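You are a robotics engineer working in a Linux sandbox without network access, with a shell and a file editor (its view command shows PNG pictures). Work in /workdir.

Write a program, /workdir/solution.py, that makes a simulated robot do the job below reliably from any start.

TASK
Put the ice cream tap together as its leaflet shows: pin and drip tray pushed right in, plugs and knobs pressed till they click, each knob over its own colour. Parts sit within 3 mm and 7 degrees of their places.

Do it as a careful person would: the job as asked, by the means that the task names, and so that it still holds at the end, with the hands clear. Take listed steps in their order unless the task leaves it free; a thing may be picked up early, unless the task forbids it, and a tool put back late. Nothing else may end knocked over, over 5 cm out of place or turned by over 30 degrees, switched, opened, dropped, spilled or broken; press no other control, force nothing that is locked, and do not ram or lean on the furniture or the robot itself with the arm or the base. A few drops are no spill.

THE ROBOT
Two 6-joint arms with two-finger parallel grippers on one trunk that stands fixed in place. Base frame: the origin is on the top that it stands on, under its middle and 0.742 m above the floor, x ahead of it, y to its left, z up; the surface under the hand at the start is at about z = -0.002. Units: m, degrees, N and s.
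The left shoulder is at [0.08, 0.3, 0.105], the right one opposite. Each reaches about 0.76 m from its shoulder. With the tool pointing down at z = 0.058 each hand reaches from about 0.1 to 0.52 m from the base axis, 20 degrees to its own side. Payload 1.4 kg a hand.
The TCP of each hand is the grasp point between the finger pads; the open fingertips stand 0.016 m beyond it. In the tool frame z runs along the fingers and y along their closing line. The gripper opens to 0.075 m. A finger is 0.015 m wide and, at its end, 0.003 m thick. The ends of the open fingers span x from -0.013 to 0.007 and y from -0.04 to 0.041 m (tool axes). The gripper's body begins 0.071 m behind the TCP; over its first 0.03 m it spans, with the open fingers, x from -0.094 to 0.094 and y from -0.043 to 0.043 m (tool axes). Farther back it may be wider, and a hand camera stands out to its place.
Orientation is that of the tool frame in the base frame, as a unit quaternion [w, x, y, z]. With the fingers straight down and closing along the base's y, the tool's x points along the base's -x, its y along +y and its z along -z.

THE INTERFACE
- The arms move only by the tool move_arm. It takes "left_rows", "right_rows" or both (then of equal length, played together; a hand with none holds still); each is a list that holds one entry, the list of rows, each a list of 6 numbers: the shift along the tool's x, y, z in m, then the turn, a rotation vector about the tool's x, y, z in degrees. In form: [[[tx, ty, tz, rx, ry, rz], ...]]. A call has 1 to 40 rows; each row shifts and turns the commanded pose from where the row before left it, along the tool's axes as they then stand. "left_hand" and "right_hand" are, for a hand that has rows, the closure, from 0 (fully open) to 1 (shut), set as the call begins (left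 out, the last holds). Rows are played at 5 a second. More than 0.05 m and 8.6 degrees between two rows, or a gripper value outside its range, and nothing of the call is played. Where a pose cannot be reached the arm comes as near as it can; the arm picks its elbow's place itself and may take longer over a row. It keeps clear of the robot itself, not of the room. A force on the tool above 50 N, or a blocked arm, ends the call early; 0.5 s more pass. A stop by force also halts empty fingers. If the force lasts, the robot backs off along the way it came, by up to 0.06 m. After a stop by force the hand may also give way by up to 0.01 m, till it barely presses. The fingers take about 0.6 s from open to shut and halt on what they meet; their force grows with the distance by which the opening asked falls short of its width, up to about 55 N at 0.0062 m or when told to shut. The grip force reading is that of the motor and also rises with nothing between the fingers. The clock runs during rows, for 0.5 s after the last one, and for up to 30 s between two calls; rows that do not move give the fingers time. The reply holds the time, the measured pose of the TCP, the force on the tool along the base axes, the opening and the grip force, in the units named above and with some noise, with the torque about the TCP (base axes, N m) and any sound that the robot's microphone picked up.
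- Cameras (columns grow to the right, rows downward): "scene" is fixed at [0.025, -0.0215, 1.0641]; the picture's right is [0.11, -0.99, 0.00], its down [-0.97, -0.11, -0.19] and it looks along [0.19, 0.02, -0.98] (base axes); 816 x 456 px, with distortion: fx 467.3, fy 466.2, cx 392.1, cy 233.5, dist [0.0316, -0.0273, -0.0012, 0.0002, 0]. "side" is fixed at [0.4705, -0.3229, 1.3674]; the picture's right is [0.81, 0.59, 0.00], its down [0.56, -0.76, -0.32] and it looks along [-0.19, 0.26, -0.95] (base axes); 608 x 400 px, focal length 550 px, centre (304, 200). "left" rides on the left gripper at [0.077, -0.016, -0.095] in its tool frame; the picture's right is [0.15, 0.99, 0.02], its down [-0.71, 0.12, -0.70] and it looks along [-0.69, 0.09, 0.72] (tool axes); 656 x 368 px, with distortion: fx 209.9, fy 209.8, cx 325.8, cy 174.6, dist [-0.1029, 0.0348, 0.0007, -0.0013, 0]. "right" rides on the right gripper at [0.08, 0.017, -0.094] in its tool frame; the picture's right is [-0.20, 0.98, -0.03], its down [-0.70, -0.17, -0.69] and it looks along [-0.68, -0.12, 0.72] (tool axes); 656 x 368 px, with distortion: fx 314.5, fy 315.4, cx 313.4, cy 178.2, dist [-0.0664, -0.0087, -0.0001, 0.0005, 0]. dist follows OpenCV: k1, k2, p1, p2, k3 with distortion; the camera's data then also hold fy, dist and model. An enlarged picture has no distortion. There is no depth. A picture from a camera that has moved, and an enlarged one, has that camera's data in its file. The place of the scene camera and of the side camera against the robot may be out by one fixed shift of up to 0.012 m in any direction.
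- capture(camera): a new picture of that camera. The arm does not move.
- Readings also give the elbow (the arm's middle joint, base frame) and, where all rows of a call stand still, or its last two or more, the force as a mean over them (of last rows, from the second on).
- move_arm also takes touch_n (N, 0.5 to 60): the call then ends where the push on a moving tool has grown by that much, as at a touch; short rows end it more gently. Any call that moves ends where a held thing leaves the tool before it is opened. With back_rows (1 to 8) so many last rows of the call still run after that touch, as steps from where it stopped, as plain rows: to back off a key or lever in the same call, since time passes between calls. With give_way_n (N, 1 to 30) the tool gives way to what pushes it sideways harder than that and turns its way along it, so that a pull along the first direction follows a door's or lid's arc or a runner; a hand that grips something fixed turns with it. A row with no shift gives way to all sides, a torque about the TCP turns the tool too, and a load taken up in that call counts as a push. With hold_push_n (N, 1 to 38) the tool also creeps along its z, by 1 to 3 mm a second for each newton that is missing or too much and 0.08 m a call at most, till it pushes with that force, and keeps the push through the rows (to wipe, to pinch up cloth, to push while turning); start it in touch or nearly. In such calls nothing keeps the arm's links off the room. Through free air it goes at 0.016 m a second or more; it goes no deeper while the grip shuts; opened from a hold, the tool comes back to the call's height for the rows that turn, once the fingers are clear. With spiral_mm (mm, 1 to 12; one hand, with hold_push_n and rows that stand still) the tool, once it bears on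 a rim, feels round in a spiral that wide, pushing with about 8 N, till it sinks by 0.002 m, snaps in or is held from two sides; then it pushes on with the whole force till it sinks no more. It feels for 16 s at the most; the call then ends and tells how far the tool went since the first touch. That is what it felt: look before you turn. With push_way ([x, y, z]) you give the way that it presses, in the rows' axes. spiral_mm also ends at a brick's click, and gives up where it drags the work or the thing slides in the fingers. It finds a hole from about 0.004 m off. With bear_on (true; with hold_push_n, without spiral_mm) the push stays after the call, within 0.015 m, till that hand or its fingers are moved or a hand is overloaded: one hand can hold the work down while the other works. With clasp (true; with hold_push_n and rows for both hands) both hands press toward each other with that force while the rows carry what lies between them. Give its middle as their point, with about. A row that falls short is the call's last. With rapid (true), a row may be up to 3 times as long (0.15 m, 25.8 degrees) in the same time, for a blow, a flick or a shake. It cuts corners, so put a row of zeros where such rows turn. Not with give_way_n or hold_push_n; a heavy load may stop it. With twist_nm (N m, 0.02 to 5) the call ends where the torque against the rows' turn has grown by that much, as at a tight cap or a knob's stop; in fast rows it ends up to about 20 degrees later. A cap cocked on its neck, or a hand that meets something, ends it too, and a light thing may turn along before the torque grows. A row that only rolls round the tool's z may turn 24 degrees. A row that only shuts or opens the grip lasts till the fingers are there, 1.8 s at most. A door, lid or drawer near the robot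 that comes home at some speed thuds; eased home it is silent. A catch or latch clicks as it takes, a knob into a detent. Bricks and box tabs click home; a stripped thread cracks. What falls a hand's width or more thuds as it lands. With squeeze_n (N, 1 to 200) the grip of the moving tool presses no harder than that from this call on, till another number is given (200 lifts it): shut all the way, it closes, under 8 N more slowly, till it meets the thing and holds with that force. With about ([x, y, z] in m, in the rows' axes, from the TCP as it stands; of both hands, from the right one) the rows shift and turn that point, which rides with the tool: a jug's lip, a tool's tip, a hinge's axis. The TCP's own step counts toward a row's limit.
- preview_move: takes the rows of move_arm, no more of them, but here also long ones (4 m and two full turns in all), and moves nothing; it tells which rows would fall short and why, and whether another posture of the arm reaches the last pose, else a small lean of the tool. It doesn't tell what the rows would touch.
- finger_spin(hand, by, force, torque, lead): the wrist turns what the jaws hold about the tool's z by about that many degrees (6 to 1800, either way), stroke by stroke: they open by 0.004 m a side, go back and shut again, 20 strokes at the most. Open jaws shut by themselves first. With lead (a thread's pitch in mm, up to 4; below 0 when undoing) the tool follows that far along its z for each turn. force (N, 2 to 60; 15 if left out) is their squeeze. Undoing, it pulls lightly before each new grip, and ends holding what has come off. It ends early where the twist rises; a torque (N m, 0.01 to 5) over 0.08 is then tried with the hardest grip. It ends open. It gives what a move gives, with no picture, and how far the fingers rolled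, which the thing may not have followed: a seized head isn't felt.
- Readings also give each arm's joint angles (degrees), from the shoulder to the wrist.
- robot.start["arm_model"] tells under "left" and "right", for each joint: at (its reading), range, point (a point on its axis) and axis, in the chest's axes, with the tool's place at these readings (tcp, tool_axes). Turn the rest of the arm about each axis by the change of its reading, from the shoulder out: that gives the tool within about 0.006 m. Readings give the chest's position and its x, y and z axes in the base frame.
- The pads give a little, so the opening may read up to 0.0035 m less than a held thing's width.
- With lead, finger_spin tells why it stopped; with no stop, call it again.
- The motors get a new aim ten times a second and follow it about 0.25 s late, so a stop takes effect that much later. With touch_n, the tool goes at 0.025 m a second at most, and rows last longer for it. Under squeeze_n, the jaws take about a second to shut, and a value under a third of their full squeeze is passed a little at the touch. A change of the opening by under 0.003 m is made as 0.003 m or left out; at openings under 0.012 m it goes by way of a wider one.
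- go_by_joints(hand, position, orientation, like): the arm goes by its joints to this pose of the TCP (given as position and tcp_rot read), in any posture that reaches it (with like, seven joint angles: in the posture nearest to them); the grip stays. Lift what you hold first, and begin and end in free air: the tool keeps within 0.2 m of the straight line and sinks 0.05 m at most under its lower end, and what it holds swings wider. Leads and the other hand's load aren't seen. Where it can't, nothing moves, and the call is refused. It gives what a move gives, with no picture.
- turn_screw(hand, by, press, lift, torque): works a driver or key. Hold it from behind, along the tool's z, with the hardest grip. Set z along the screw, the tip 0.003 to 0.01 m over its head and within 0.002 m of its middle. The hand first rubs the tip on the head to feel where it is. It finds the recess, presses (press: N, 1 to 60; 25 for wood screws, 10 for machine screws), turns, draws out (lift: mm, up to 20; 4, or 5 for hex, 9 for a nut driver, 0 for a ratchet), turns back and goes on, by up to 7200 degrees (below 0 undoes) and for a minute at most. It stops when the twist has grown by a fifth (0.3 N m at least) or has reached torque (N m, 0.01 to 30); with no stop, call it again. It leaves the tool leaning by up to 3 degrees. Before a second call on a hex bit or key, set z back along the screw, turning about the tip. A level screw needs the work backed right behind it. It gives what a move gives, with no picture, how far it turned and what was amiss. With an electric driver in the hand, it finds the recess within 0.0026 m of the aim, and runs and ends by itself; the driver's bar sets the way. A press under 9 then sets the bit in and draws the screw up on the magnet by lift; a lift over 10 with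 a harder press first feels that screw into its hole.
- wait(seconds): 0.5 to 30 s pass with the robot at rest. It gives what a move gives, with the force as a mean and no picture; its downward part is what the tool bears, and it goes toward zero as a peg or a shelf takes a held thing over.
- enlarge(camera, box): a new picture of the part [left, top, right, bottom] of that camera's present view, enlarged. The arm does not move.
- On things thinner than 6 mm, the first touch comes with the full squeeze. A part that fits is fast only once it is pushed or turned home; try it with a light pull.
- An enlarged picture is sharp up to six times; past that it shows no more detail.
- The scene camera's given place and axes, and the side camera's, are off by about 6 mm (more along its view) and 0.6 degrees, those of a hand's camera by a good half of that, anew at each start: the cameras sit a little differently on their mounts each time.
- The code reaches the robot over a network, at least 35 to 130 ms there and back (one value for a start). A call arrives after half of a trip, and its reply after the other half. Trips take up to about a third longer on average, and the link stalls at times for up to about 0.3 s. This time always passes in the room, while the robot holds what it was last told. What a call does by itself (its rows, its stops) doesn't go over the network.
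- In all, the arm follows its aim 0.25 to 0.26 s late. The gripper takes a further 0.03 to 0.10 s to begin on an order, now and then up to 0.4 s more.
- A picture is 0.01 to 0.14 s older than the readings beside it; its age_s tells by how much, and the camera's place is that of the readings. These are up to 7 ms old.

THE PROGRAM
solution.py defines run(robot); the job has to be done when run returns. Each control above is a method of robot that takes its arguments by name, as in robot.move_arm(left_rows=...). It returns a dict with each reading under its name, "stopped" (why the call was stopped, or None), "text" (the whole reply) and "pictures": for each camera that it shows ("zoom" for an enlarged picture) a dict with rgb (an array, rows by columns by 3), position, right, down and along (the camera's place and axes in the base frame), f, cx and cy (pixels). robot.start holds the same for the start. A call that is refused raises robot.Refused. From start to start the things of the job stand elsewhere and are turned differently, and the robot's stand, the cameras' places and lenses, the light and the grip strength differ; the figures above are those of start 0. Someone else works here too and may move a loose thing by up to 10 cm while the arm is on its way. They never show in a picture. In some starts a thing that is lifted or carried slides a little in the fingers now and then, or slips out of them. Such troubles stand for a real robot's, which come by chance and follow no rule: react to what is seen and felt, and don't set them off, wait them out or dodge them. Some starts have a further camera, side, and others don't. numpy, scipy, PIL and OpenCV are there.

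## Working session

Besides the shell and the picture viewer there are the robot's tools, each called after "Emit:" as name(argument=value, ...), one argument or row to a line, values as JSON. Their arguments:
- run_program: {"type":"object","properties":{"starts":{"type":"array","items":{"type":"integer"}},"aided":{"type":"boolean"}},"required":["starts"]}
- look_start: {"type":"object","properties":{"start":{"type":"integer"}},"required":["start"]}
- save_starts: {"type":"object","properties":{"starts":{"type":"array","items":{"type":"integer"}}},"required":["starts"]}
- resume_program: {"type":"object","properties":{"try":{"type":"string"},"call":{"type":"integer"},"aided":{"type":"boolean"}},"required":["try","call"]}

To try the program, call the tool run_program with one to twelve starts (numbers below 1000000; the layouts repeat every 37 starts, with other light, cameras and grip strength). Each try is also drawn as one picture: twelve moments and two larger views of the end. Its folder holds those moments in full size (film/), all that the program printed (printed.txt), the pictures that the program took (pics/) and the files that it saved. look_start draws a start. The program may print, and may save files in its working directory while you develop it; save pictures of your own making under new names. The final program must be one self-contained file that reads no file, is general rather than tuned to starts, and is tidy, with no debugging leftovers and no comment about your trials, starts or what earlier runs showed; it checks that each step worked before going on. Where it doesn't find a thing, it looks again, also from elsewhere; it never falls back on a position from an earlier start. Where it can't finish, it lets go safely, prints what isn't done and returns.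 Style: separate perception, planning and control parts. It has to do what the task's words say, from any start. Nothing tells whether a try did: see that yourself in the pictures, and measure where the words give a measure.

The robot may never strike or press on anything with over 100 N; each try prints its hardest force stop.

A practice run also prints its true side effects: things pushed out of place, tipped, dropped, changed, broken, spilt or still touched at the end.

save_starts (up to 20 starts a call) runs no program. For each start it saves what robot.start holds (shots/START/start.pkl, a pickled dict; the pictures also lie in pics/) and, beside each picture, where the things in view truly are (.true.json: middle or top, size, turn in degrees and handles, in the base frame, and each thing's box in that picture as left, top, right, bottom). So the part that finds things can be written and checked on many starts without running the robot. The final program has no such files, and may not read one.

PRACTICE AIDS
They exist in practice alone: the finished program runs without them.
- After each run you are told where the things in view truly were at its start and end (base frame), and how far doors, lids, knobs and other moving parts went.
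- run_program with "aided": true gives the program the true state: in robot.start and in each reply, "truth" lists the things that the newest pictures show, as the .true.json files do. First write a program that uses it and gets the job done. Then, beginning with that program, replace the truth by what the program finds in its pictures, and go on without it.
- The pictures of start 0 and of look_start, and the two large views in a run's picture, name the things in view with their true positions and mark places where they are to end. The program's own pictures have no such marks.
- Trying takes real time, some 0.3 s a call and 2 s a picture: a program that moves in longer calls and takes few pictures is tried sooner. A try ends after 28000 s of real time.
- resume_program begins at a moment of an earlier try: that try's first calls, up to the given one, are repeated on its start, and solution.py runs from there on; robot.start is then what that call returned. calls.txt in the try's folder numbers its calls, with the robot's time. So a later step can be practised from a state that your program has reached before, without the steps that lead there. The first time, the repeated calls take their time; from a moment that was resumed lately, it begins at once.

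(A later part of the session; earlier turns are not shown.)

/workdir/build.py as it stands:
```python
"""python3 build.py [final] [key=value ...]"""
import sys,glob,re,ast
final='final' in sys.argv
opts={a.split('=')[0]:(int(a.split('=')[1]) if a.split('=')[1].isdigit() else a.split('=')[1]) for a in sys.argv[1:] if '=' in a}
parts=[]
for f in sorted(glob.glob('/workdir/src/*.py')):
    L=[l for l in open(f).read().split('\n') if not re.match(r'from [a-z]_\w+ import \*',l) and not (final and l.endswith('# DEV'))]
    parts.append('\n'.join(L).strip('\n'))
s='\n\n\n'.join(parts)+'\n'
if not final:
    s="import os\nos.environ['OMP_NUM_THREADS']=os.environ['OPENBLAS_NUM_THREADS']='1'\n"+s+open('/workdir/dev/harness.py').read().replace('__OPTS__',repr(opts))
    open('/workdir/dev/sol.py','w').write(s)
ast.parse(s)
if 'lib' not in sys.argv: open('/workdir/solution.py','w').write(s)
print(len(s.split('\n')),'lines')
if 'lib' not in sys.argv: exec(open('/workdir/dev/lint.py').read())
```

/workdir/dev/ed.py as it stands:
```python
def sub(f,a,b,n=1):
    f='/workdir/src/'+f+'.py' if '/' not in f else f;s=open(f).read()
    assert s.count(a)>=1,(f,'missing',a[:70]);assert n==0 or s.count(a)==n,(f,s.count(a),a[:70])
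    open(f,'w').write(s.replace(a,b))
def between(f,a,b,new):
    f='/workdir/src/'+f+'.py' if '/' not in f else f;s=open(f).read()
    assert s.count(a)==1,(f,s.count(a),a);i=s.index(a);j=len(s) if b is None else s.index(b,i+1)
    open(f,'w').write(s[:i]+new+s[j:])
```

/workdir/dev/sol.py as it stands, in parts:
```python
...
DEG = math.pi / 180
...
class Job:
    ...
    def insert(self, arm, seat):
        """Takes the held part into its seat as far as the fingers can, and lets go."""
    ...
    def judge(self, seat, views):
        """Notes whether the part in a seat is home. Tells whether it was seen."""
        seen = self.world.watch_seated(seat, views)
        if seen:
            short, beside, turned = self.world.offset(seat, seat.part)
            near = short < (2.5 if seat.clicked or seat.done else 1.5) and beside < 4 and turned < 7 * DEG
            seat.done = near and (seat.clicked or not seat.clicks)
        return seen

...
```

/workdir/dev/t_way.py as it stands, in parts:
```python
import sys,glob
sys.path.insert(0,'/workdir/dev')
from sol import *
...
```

```bash
cd /workdir && cat > /tmp/e2.py <<'E'
import sys; sys.path.insert(0,'/workdir/dev')
from ed import *
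sub('j_job', "and beside < 4 and turned < 7 * DEG", "and beside < 4 + seat.lift and turned < 7 * DEG")
E
python3 /tmp/e2.py && python3 build.py lib && cat dev/t_way.py && cat src/h_planning.py
```

```text
2949 lines
import sys,glob
sys.path.insert(0,'/workdir/dev')
from sol import *
import sol
for p in sys.argv[1:]:
    job=undump(p); w=job.world
    class Stop(Exception): pass
    def reach(arm,tools,width=None):
        postures,room=arm.joints_for(np.array(tools)); print(p,arm.hand,(arm.q/DEG).round(),(postures/DEG).round(),room/DEG,np.array(tools)[:,:3,3])
        o=w.other(arm); o.q=PARK*o.mirror
        sp=job.space_for(arm)
        for q in (arm.q,postures[0]):
            up=sp.climb(arm,q,width,None); print('climb',len(up),(up[-1]/DEG).round(),(sp.cruising_gaps(arm,up,width,None)/MM).round(),(sp.gaps(arm,up,width,None)/MM).round())
        r=sp.route(arm,arm.q,postures[0],width); print(r and [len(x) for x in r], sp.from_other_arm(arm,postures,None))
        show_map(w)
        raise Stop
    job.reach=reach
    sol.checkpoint=lambda j:None
    try: job.assemble()
    except Stop: pass
from g_world import *

# ======================================================================================
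# Planning: free space and ways through it
# ======================================================================================

# Balls (x, y, z, radius) in the tool's frame that cover a finger, with y from its pad, and the hand.
FINGER_BALLS = MM * np.array(
    [(4, 1.4, 13, 3), (-4, 1.4, 13, 3), (-6.5, 1.7, 11, 3), (4, 2, 7, 3), (-11, 2, 6, 3)]
    + [(x, 2.5, 0, 5.5) for x in (2, -6, -14)] + [(x, 4, -10, 5.5) for x in (2, -10, -22)]
    + [(x, 7, -22, 9) for x in (0, -15, -30)] + [(x, 10, -34, 9) for x in (0, -20, -43)]
    + [(x, 13, -47, 14) for x in (-4, -30, -56)] + [(x, 14, -64, 21) for x in (-9, -44, -78)]
    + [(-18, 3, -5, 5.5), (-28, 5, -16, 5.5), (-37, 8.5, -28, 9), (-50, 11, -40, 9)])
HAND_BALLS = MM * np.array(
    [(x, y, -80, 21) for x in (-11, -46, -82) for y in (-32, 0, 32)]
    + [(-44, 0, z, 38) for z in (-120, -150, -185)] + [(-85, y, -104, 21) for y in (-14, 14)]
    + [(15, 0, -122, 21), (48, 0, -117, 21)])
POLE = np.array([(0.024, 0, 0), (-0.27, 0, 0.7)])
CRUISE_HEIGHT, CRUISE_GAP, WIDE_OPEN = 0.10, 20 * MM, 0.075
PARK = np.array([25, -25, 0, 75, 0, 0]) * DEG


def balls_of(arm, q, width, load=None, as_read=False):
    """Centres and radii of the balls that cover fingers, hand, forearm and load, for postures (n, 6)."""
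    errors = arm.errors * (not as_read)
    camera = np.append(apply(arm.bracket, -12 * MM * EZ), 21 * MM)
    finger = FINGER_BALLS + [0, width / 2, 0, 0]
    held = np.zeros((0, 4)) if load is None else np.column_stack([load, np.full(len(load), 3 * MM)])
    hand = np.vstack([finger, finger * [1, -1, 1, 1], HAND_BALLS, camera, held])
    tool, joints, _ = arm.kinematics.chain(q + arm.bend(q, errors))
    links = [joints[:, 4]] + [joints[:, 3] + share * (joints[:, 2] - joints[:, 3]) for share in (0, 0.25, 0.5, 0.75, 1)]
    centres = np.concatenate([apply_each(tool, hand[:, :3]), np.stack(links, 1)], 1)
    return apply(arm.foot(errors), centres), np.append(hand[:, 3], [55 * MM] * 6)


def self_gaps(arm, q, centres, radii):
    """The least gap from these balls to the arm's own upper arm, both arms' feet, the other's shoulder and the camera pole."""
    base, joints = arm.kinematics.base, arm.kinematics.chain(q)[1]
    upper = distance_to_line(centres[:, :-6], joints[:, 1:2], joints[:, 2:3]) - 0.044 - radii[:-6]
    beyond_feet = np.abs(np.stack([centres[..., 0], np.abs(centres[..., 1]), centres[..., 2]], -1) - np.abs(base) * [1, 1, 0])
    fixed = np.min([np.linalg.norm(np.maximum(beyond_feet - FOOT, 0), axis=-1) - 0.003,
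                    distance_to_line(centres, base * [1, -1, 1], base * [1, -1, 2.5]) - 0.11,
                    distance_to_line(centres, *POLE) - 0.038], 0)
    return np.minimum(upper.min(1), (fixed - radii).min(1))


def load_of(arm, scale):
    return apply(arm.held.in_hand, arm.held.kind.cover * scale * MM) if arm.held else None


def distance_to_line(points, start, end):
    run = end - start
    share = np.clip(((points - start) * run).sum(-1, keepdims=True) / (run * run).sum(-1, keepdims=True), 0, 1)
    return np.linalg.norm(points - start - share * run, axis=-1)


def joint_path(postures, step=1.5 * DEG):
    """Postures in even, small steps along straight legs in joint space."""
    legs = [np.linspace(a, b, int(norm(b - a) / step) + 2)[1:] for a, b in zip(postures, postures[1:])]
    return np.vstack([postures[:1]] + legs)


class Space:
    """Tells how far an arm is from the things on the table, from itself and from the other arm.
    The gaps err on the safe side; `leeway` takes so much of that back."""

    FAR = 35 * MM

    def __init__(self, world, without=None, leeway=0.0):
        self.table, self.heights, self.leeway, self.mishaps = world.table, world.heights(without), leeway, world.mishaps
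        if world.overview is None and world.tap_known:
            self.heights = np.maximum(self.heights, self.feared(world))
        cells = np.argwhere(self.heights > 0)
        tops = self.heights[tuple(cells.T)]
        counts = np.maximum((tops - cv2.erode(self.heights, disc(1))[tuple(cells.T)]) / CELL, 1).astype(int)
        depths = np.arange(counts.sum()) - np.repeat(np.cumsum(counts) - counts, counts)
        skin = np.repeat(place_of(cells, self.table) + EZ * tops[:, None], counts, 0) - EZ * CELL * depths[:, None]
        self.tree, self.balls, self.closeness = cKDTree(skin, balanced_tree=False), [], 0.0

    @staticmethod
    def feared(world):
        """Heights to keep above while there is no map: a leaflet may lean beside the tap or behind it."""
        x, y, _ = apply(inverse(world.calibration.tap), place_of(np.moveaxis(np.indices(MAP_SHAPE), 0, -1), 0)).T
        return np.clip(2.2 * (x - np.where(np.abs(y) < 0.13, 0.09, -0.04)), 0, LEAFLET_HEIGHT).T * (x.T < 0.26)

    def beside(self, arm, postures, load):
        """This space with the other arm in it, in all these postures: as it is, and as it reads."""
        space = copy.copy(self)
        space.balls = []
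        for as_read in (False, True):
            centres, radii = balls_of(arm, np.array(postures), WIDE_OPEN, None if as_read else load, as_read)
            upper = arm.kinematics.base + np.linspace(0, 0.8, 5)[:, None] * (centres[:, -1:] - arm.kinematics.base)
            centres, radii = np.concatenate([centres, upper], 1), np.append(radii, radii[-5:])
            space.balls.append((centres.reshape(-1, 3), np.tile(radii, len(centres))))
        return space

    def gaps(self, arm, q, width, load=None, floor=0.0):
        """The least gap for each of the postures (n, 6). Fingertips may come close to the table."""
        centres, radii = balls_of(arm, q, width, load)
        heights = centres[..., 2] - self.table
        gaps = (heights - radii - floor) * np.where((radii < 6 * MM) & (floor == 0), 3, 1)
        gaps[heights < self.heights[cell_of(centres)]] = -0.01
        read = balls_of(arm, q, WIDE_OPEN, as_read=True)
        own = np.minimum(self_gaps(arm, q, centres, radii) + 5 * MM, self_gaps(arm, q, *read)) + self.leeway
        least = np.minimum(gaps.min(1), own).clip(max=self.FAR)
        for radius in np.unique(radii)[::-1]:
            live = least > 0
            near = self.tree.query(centres[live][:, radii == radius], distance_upper_bound=radius + self.FAR, eps=0.05)[0]
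            least[live] = np.minimum(least[live], near.min(1) - radius + min(self.leeway, radius / 2))
        return np.minimum(least, self.from_other_arm(arm, q, load)) if self.balls else least

    def from_other_arm(self, arm, q, load):
        """The robot itself keeps the arms well apart by their readings."""
        gaps = []
        for as_read, (others, sizes) in enumerate(self.balls):
            centres, radii = balls_of(arm, q, WIDE_OPEN, None if as_read else load, as_read)
            near = np.min([cKDTree(others[sizes == size]).query(centres, distance_upper_bound=size + 0.14)[0] - size
                           for size in np.unique(sizes)], 0)
            gaps.append((near - radii).min(1) - (0.042 if as_read else 0.012))
        return np.min(gaps, 0) + self.closeness

    def costs(self, arm, tools, width, load=None):
        """How awkward it is to go through each series of tool poses (poses, ..., 4, 4); inf where impossible.
        Postures like those in which the present step has already failed count as awkward."""
        flat = tools.reshape(len(tools), -1, 4, 4)
        costs = np.full(flat.shape[1], np.inf)
        extremes = np.array([(-0.095, 0, -0.05), (0, 0.05, -0.07), (0, -0.05, -0.07), arm.bracket[:3, 3]])
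        live = np.flatnonzero((flat[..., 2, :3] @ extremes.T + flat[..., 2, 3:]).min((0, 2)) > self.table)
        q, room = arm.joints_for(flat[:, live], 1)
        room = np.minimum(room, 80 * DEG - np.abs(q[..., 4])).min(0)
        live, q, room = live[room > 2 * DEG], q[:, room > 2 * DEG], room[room > 2 * DEG]
        if len(live):
            gap = np.full(len(live), np.inf)
            for postures in q:
                gap[gap > 0] = np.minimum(gap[gap > 0], self.gaps(arm, postures[gap > 0], width, load))
            costs[live] = np.where(gap > 0.5 * MM, 5 * np.exp(-gap / 0.004) + np.exp(-gap / 0.012), np.inf)
            costs[live] += 3 * np.exp(-room / (4 * DEG))
            for posture in [posture for owner, posture in self.mishaps if owner is arm]:
                costs[live] += 3 * np.exp(-((q - posture) ** 2).sum(2).min(0) / (25 * DEG) ** 2)
        return costs.reshape(tools.shape[1:-2])

    def cruising_gaps(self, arm, q, width, load):
        solved, room = arm.kinematics.solve(arm.kinematics.forward(q))
        sound = (np.abs(solved - q).max(1) < 1e-3) & (room > 0)
        return np.where(sound, self.gaps(arm, q, width, load, CRUISE_HEIGHT - CRUISE_GAP), -1.0)

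    def climb(self, arm, q, width, load):
        """Postures straight up from q till the hand is well clear, leaning no more than it must."""
        tool = arm.tool_at(q)
        leans = Rotation.from_rotvec(np.outer(np.arange(0, 70, 2) * DEG, np.cross(level(q[0]), EZ))).as_matrix()
        steps = tool[:3, 3] + EZ * np.arange(0.015, 0.25, 0.015)[:, None, None]
        postures, room = arm.joints_for(pose(leans @ tool[:3, :3], steps))
        path = np.array([q] + [row[free.argmax()] for row, free in zip(postures, room > 2 * DEG) if free.any()])
        gaps = np.minimum(self.cruising_gaps(arm, path, width, load), CRUISE_GAP + 3 * MM)
        return path[:gaps.argmax() + 1]

    def route(self, arm, start, goal, width, load=None):
        """Postures that lead from start to goal: up, across and down. None where there is no way."""
        up, down = (self.climb(arm, q, width, load) for q in (start, goal))
        ends, chance = np.array([up[-1], down[-1]]), np.random.default_rng(0)
        needed = min(CRUISE_GAP, self.cruising_gaps(arm, ends, width, load).min() - 3 * MM)
        if needed < 2 * MM:
            return None
        vias = ends[0] + chance.random((150, 1)).round(1) * (ends[1] - ends[0])
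        vias += chance.normal([0, -12, -14, 0, 0, 0], [14, 12, 14, 18, 18, 30], (150, 6)) * DEG * chance.uniform(0.2, 1.8, (150, 1))
        vias = vias[np.abs(vias[:, 4]) < 75 * DEG]
        nodes = np.vstack([ends, vias[self.cruising_gaps(arm, vias, width, load) > needed + 8 * MM]])
        lengths = np.linalg.norm((nodes[:, None] - nodes) * [1, 1, 1, 0.6, 0.6, 0.4], axis=2) + 0.3
        passed = set()
        for _ in range(150):
            before, legs = dijkstra(lengths, indices=1, return_predecessors=True)[1], [0]
            while legs[-1] not in (1, -9999):
                legs.append(before[legs[-1]])
            if legs[-1] != 1:
                break
            for a, b in set(zip(legs, legs[1:])) - passed:
                if self.cruising_gaps(arm, joint_path(nodes[[a, b]], 2 * DEG), width, load).min() > needed:
                    passed.add((a, b))
                else:
                    lengths[a, b] = lengths[b, a] = 0
            if passed >= set(zip(legs, legs[1:])):
                return up[1:], np.vstack([nodes[legs[1:]], down[-2:1:-1]]), down[:-1][1::-1]
        return None


# ======================================================================================
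# Planning: looks, grasps and pushes
# ======================================================================================


def plan_looks(space, arm, points, blockers, dislike, distances=(0.2, 0.25, 0.32, 0.42)):
    """Postures from which the hand's camera sees these points, the best first. `dislike` rates lines of sight."""
    mount = arm.mount()
    gaze = mount[:3, :3] @ unit([0, -0.28, 1])
    facing, dip, distance, roll = np.meshgrid(np.arange(0, 360, 15) * DEG, np.arange(20, 90, 13) * DEG, distances,
                                              np.arange(-180, 180, 22.5) * DEG, indexing='ij')
    axes = tool_axes(facing, math.pi / 2 - dip) @ rot_about(2, roll) @ rot_between(gaze, EZ)
    axes, distance = axes.reshape(-1, roll.shape[-1], 3, 3), distance[..., 0].ravel()
    sights = axes[:, 0] @ gaze
    eyes = points.mean(0) - sights * distance[:, None]
    q, room = arm.joints_for(pose(axes, eyes[:, None] - axes @ mount[:3, 3]), 1)
    costs = np.where((room > 4 * DEG) & (np.abs(q[..., 4]) < 70 * DEG), 0.25 * np.linalg.norm(q - arm.q, axis=-1), np.inf)
    costs += (dislike(sights) + 5 * distance)[:, None]
    rated = []
    for k in np.argsort(costs.min(1))[:np.isfinite(costs.min(1)).sum()]:
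        if len(rated) >= 3 and costs[k].min() > sorted(cost for cost, _ in rated)[2]:
            break
        rolls = np.isfinite(costs[k])
        gaps = space.cruising_gaps(arm, q[k, rolls], arm.width, None)
        if gaps.max() > CRUISE_GAP + 3 * MM:
            hidden = first_hit(blockers, eyes[k], points - eyes[k]) < 0.99
            for centres, radii in space.balls[:1]:
                hidden |= (distance_to_line(centres, eyes[k], points[:, None]) < radii).any(1)
            totals = np.where(gaps > CRUISE_GAP + 3 * MM, costs[k, rolls] - 20 * gaps, np.inf)
            rated.append((totals.min() + 5 * hidden.mean(), q[k, rolls][totals.argmin()]))
    return [posture for _, posture in sorted(rated, key=lambda pair: pair[0])[:3]]


def plan_peek(space, arm, hover, points, width):
    """A pose close to the one over a grasp, from which the hand's camera sees these points."""
    lens, mount = arm.lens, arm.mount()
    back, up, lean = (a.ravel() for a in np.meshgrid(np.arange(0, 0.13, 0.02), [0, 0.02, 0.045], np.arange(-30, 11, 10) * DEG))
    turned = hover @ pose(rot_about(1, -lean))
    peeks = shift(np.outer(back, unit(np.cross(EZ, hover[:3, 1]))) + np.outer(up, EZ)) @ turned
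    local = apply_each(inverse(peeks @ mount), points)
    flat = local[..., :2] / np.maximum(local[..., 2:], 1e-3)
    unseen = (flat[..., 1] < max(0.06 - lens['cy'] / lens['f'], -0.7)) | (flat[..., 1] > 0.02) | (np.abs(flat[..., 0]) > 0.8)
    halfway = np.array([blend(hover, peek, 0.5) for peek in peeks])
    costs = space.costs(arm, np.array([peeks, halfway]), width) + 4 * unseen.mean(1) + 8 * (back + up) + np.abs(lean)
    return peeks[costs.argmin()] if np.isfinite(costs.min()) else hover


def unlike(sights_so_far, dip=45 * DEG):
    """Dislike of lines of sight that are close to earlier ones, or far from this steepness."""
    def dislike(sights):
        alike = np.max([np.zeros(len(sights))] + [(sights @ earlier) ** 2 for earlier in sights_so_far], 0)
        return 3 * alike ** 2 + 2 * (np.arcsin(-sights[:, 2]) - dip) ** 2
    return dislike


def grasps_of(kind, scale):
    """Tool poses in a part's frame: (ways to hold it, turns of the part that look the same, 4, 4)."""
    facings = {TRAY: [-90, 90], LEVER: range(0, 360, 15)}.get(kind, [0])
    leans = {TRAY: range(-30, 41, 10), VALVE: range(-100, 101, 10), LEVER: range(-90, 91, 15),
             PIN: range(-130, 131, 10)}.get(kind, range(-180, 180, 10))
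    ways = np.array([pose(tool_axes(facing * DEG, lean * DEG), grip * scale * MM)
                     for grip in kind.grips for facing in facings for lean in leans])
    return kind.turns @ (ways @ inverse(PINCH))[:, None]


def backed_off(tools, distance):
    """Tool poses raised out of a grasp without moving along the closing line."""
    closing = tools[..., :3, 1]
    return shift(unit(EZ - closing * closing[..., 2:] - 0.3 * tools[..., :3, 2]) * distance) @ tools


HOVER, ROOMY = 0.04, 10 * MM


def table_costs(space, arm, tools, width):
    """The cost of gripping something on the table in each of these poses, coming with the fingers that wide."""
    slant = np.abs(tools[..., 2, 1])
    costs = np.full(slant.shape, np.inf)
    upright = tools[slant < 0.3]
    costs[slant < 0.3] = space.costs(arm, np.array([upright, backed_off(upright, HOVER)]), width)
    return costs + 12 * slant ** 2 + 1 + tools[..., 2, 2]


STANDOFF = 15


def seat_costs(world, space, arm, seat, grasps):
    """The cost of taking a part into its seat in each of these grasps. The hand's camera should see it go in."""
    last = world.seat_frame(seat, seat.release) @ grasps
    stages = [world.seat_frame(seat, seat.entry + STANDOFF) @ grasps, last, backed_off(last, 0.02)]
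    if seat.entry - seat.release > 30:
        stages.append(world.seat_frame(seat, (seat.entry + seat.release) / 2) @ grasps)
    space = copy.copy(space)
    space.leeway += 8 * MM * (seat.kind is TRAY)
    width = seat.kind.width * world.scale * MM
    costs = space.costs(arm, np.array(stages), width + ROOMY)
    free = np.isfinite(costs)
    costs[free] = np.maximum(costs[free], space.costs(arm, last[None, free], width))
    mouth = world.seat_frame(seat, seat.entry + 4)
    middle = apply(mouth, (seat.lead + np.clip(seat.kind.middle - seat.lead, -12, 12)) * world.scale * MM)
    costs[free] += 1.5 * (first_hit(world.blockers(arm.held), middle, (mouth @ grasps[free] @ arm.mount())[:, :3, 3] - middle) < 1)
    return costs + 0.5 * (1 + last[..., 2, 2]) + 3 * last[..., 2, 1] ** 2


def plan_seating(world, arm, seat):
    """Of the held part's poses in the hand that look the same, the one in which it is best seated, or None."""
    options = arm.held.in_hand @ inverse(arm.held.kind.turns)
    for leeway in (0, 2 * MM):
        costs = seat_costs(world, Space(world, leeway=leeway), arm, seat, inverse(options))
        if np.isfinite(costs.min()):
            return options[costs.argmin()]
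    return None


def stopovers(world, space, kind, count=6):
    """Poses in which a part may be put down on roomy, bare places near the arms, with the risk of each."""
    taken = world.covered | (space.heights > 0)
    room = ndimage.distance_transform_edt(~taken) * CELL - min(kind.radius, 30) * MM
    places = place_of(np.moveaxis(np.indices(MAP_SHAPE), 0, -1), world.table)
    reaches = np.array([np.linalg.norm((places - arm.kinematics.base)[..., :2], axis=2) for arm in world.arms])
    merit = np.minimum(room, 0.06) - 0.15 * np.maximum(reaches.max(0), 0.38)
    merit[(room < 0.01) | (reaches.min(0) < 0.17) | (reaches.min(0) > 0.46)] = -np.inf
    options = []
    while count and np.isfinite(merit.max()):
        spot = places.reshape(-1, 3)[merit.argmax()]
        merit[np.linalg.norm(places - spot, axis=2) < 0.07] = -np.inf
        poses = [(kind.resting(rest, spot, yaw, world.scale), 2.0 * (kind is PLUG and rest == 1))
                 for rest in range(1 if kind is LEVER else len(kind.rests)) for yaw in kind.yaws(rest, 36 * DEG)]
        poses = [option for option in poses if not taken[cell_of(apply(option[0], kind.cover * world.scale * MM))].any()]
        options, count = options + poses, count - bool(poses)
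    return options


def plan_put_down(world, arm, frames):
    """The tool's pose that puts the held part into the easiest of these poses on the table, or None.
    Where the hand cannot, the part is let go a little higher or askew."""
    part, space = arm.held, Space(world)
    upright = (frames[:, None] @ part.kind.turns @ inverse(part.in_hand)).reshape(-1, 4, 4) @ PINCH
    for tilt, lift in itertools.product((0, 15, -15, 30, -30, 50, -50, 90, -90), (0, 4 * MM, 8 * MM)):
        tools = upright @ pose(rot_about(1, tilt * DEG)) @ inverse(PINCH)
        if tilt:
            tools[:, 2, 3] += world.table - apply_each(tools, load_of(arm, world.scale))[..., 2].min(1)
        costs = table_costs(space, arm, shift((lift + 2 * MM) * EZ) @ tools, arm.width + 2 * ROOMY)
        if np.isfinite(costs.min()):
            return shift(lift * EZ) @ tools[costs.argmin()]
    return None


class Transfer:
    """One pick and where it leads: to a seat, or first to one of some poses on the table to be grasped afresh.
    The part is `width` wide in the grasp, and the fingers come with `margin` to spare on each side."""

    def __init__(self, cost, part, seat, arm, grasp, stopover, width, margin=ROOMY):
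        self.cost, self.part, self.seat, self.arm, self.grasp, self.stopover = cost, part, seat, arm, grasp, stopover
        self.width, self.margin = width, margin


def plan_rescue(world, part, seat):
    """The first move for a part that lies too tightly for a useful grasp: any grasp that gets it to a roomy place."""
    kind, size = part.kind, world.scale * MM
    families = [(grasps_of(kind, world.scale).reshape(-1, 4, 4), kind.width * size)]
    length = np.ptp(kind.skin[:, 2]) * size
    if kind is VALVE:
        families.append((kind.twin(world.scale) @ families[0][0], kind.width * size))
    if abs(part.frame[2, 2]) < 0.5 and kind.fold == ROUND:
        families.append((shift(-EZ * size * (40 if kind is VALVE else 4)) @ families[0][0], kind.width * size))
        if length < 0.05:
            axes = rot_about(2, np.arange(0, 360, 10) * DEG)[:, None] @ rot_about(0, np.array([-90, 90]) * DEG)
            families.append((pose(axes.reshape(-1, 3, 3), EZ * length / 2) @ inverse(PINCH), length))
    frames = [frame for frame, risk in stopovers(world, Space(world), kind) if not risk]
    for leeway in (0, 4 * MM, 8 * MM, 12 * MM):
        space, options = Space(world, part, leeway), []
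        for (grasps, width), arm, lift, margin in itertools.product(families, world.arms, (0, 3 * MM), (5 * MM, ROOMY)):
            tools = shift(lift * EZ) @ part.frame @ grasps
            costs = table_costs(space, arm, tools, width + 2 * margin) + (lift > 0) + (margin < ROOMY)
            options.append(Transfer(costs.min(), part, seat, arm, inverse(part.frame) @ tools[costs.argmin()], frames, width, margin))
        best = min(options, key=lambda option: option.cost)
        if np.isfinite(best.cost):
            return [best]
    return []


def plan_transfers(world, seats, detour):
    """For seats of one kind, the first moves of the best ways to fill them. A stopover costs `detour`."""
    kind, scale = seats[0].kind, world.scale
    grasps, parts = grasps_of(kind, scale), world.loose(kind)
    space, width = Space(world, parts[0] if len(parts) == 1 else None), kind.width * scale * MM
    picks = np.array([[table_costs(Space(world, part), arm, part.frame @ grasps, width + 2 * ROOMY) for arm in world.arms]
                      for part in parts])
    onward = np.array([[[seat_costs(world, space, arm, seat, grasps).min(1)] for arm in world.arms] for seat in seats])
    if np.isinf(onward).all():
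        return []
    stops = [None]

    def best_transfers():
        totals = picks.min(3)[:, None, :, None] + onward
        transfers = []
        for i, j in zip(*linear_sum_assignment(np.minimum(totals.min((2, 3, 4)), 99))):
            hand, stop, way = np.unravel_index(totals[i, j].argmin(), totals.shape[2:])
            grasp = grasps[way, picks[i, hand, way].argmin()]
            transfers.append(Transfer(totals[i, j].min(), parts[i], seats[j], world.arms[hand], grasp, stops[stop], width))
        return transfers

    options = stopovers(world, space, kind) if max(t.cost for t in best_transfers()) > detour + 2 else []
    if options:
        stops += [[frame] for frame, _ in options]
        tools = np.array(stops[1:])[:, None] @ grasps
        tolls = detour + np.array([risk for _, risk in options])
        there = np.array([table_costs(space, arm, tools, width + 2 * ROOMY).min(2) for arm in world.arms])
        left = tolls + (there + onward).min((1, 3))
        again = (there + left[:, None, :, None]).min(2, keepdims=True)
        left = np.minimum(left, tolls + (there + again).min((1, 3)))
        onward = np.concatenate([onward, there + left[:, None, :, None]], 2)
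    return [transfer for transfer in best_transfers() if np.isfinite(transfer.cost)] or plan_rescue(world, parts[0], seats[0])


FINGERTIPS = MM * corners((-5.9, -2.7, 16), (7, 2.7, 16))[::2]


def plan_push(world, part, point, way, length):
    """The arm, the pose of its fingers at the first touch and their opening, for pushing a point along a way.
    The fingers are shut, but for the tray, which runs straight only when pushed at two points."""
    space, best = Space(world, part), (np.inf, None, None)
    if part.kind is TRAY:
        facings, leans = np.meshgrid([0, math.pi], np.arange(10, 71, 5) * DEG)
        axes, width = tool_axes(heading(way) + facings, leans * np.cos(facings)).reshape(-1, 3, 3), 0.065
    else:
        tilt, side, roll = (a.ravel() * DEG for a in np.meshgrid(range(0, 66, 5), range(0, 360, 20), range(0, 360, 30)))
        across = np.cross(way, EZ if abs(way[2]) < 0.9 else EX)
        axes = np.column_stack([across, np.cross(way, across), way]) @ rot_about(2, side) @ rot_about(1, tilt)
        axes, width = axes @ rot_about(2, roll), 0.0
    tips = FINGERTIPS @ np.swapaxes(axes, 1, 2)
    foremost = np.exp((tips @ way) / MM)
    touch = (tips * foremost[..., None]).sum(1) / foremost.sum(1, keepdims=True)
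    tools = pose(axes, point - touch)
    stages = np.array([shift(way * ahead) @ tools for ahead in (length, -0.015)])
    whole = Space(world)
    for arm in world.arms:
        costs = space.costs(arm, stages, width)
        live = np.flatnonzero(np.isfinite(costs))
        if len(live):
            q = arm.joints_for(tools[live], 1)[0]
            _, joints, hinges = arm.kinematics.chain(q)
            levers = np.cross(hinges[:, 3:], point - joints[:, 3:]) @ way
            totals = costs[live] + (100 if way[2] else 30) * (levers ** 2).sum(1) + 0.1 * np.abs(q[:, 5])
            totals += whole.costs(arm, stages[1:, live], width)
            totals[arm.joints_for(shift(way * (length + 0.03)) @ tools[live], 1)[1] < 0] = np.inf
            best = min(best, (totals.min(), arm, tools[live[totals.argmin()]]), key=lambda option: option[0])
    return *best[1:], width
```

```bash
cd /workdir && rm -rf runs/00* runs/01[0-8]_*/dbg/*.pkl; python3 build.py && cp -r src /tmp/src_022
```

```text
2949 lines
```

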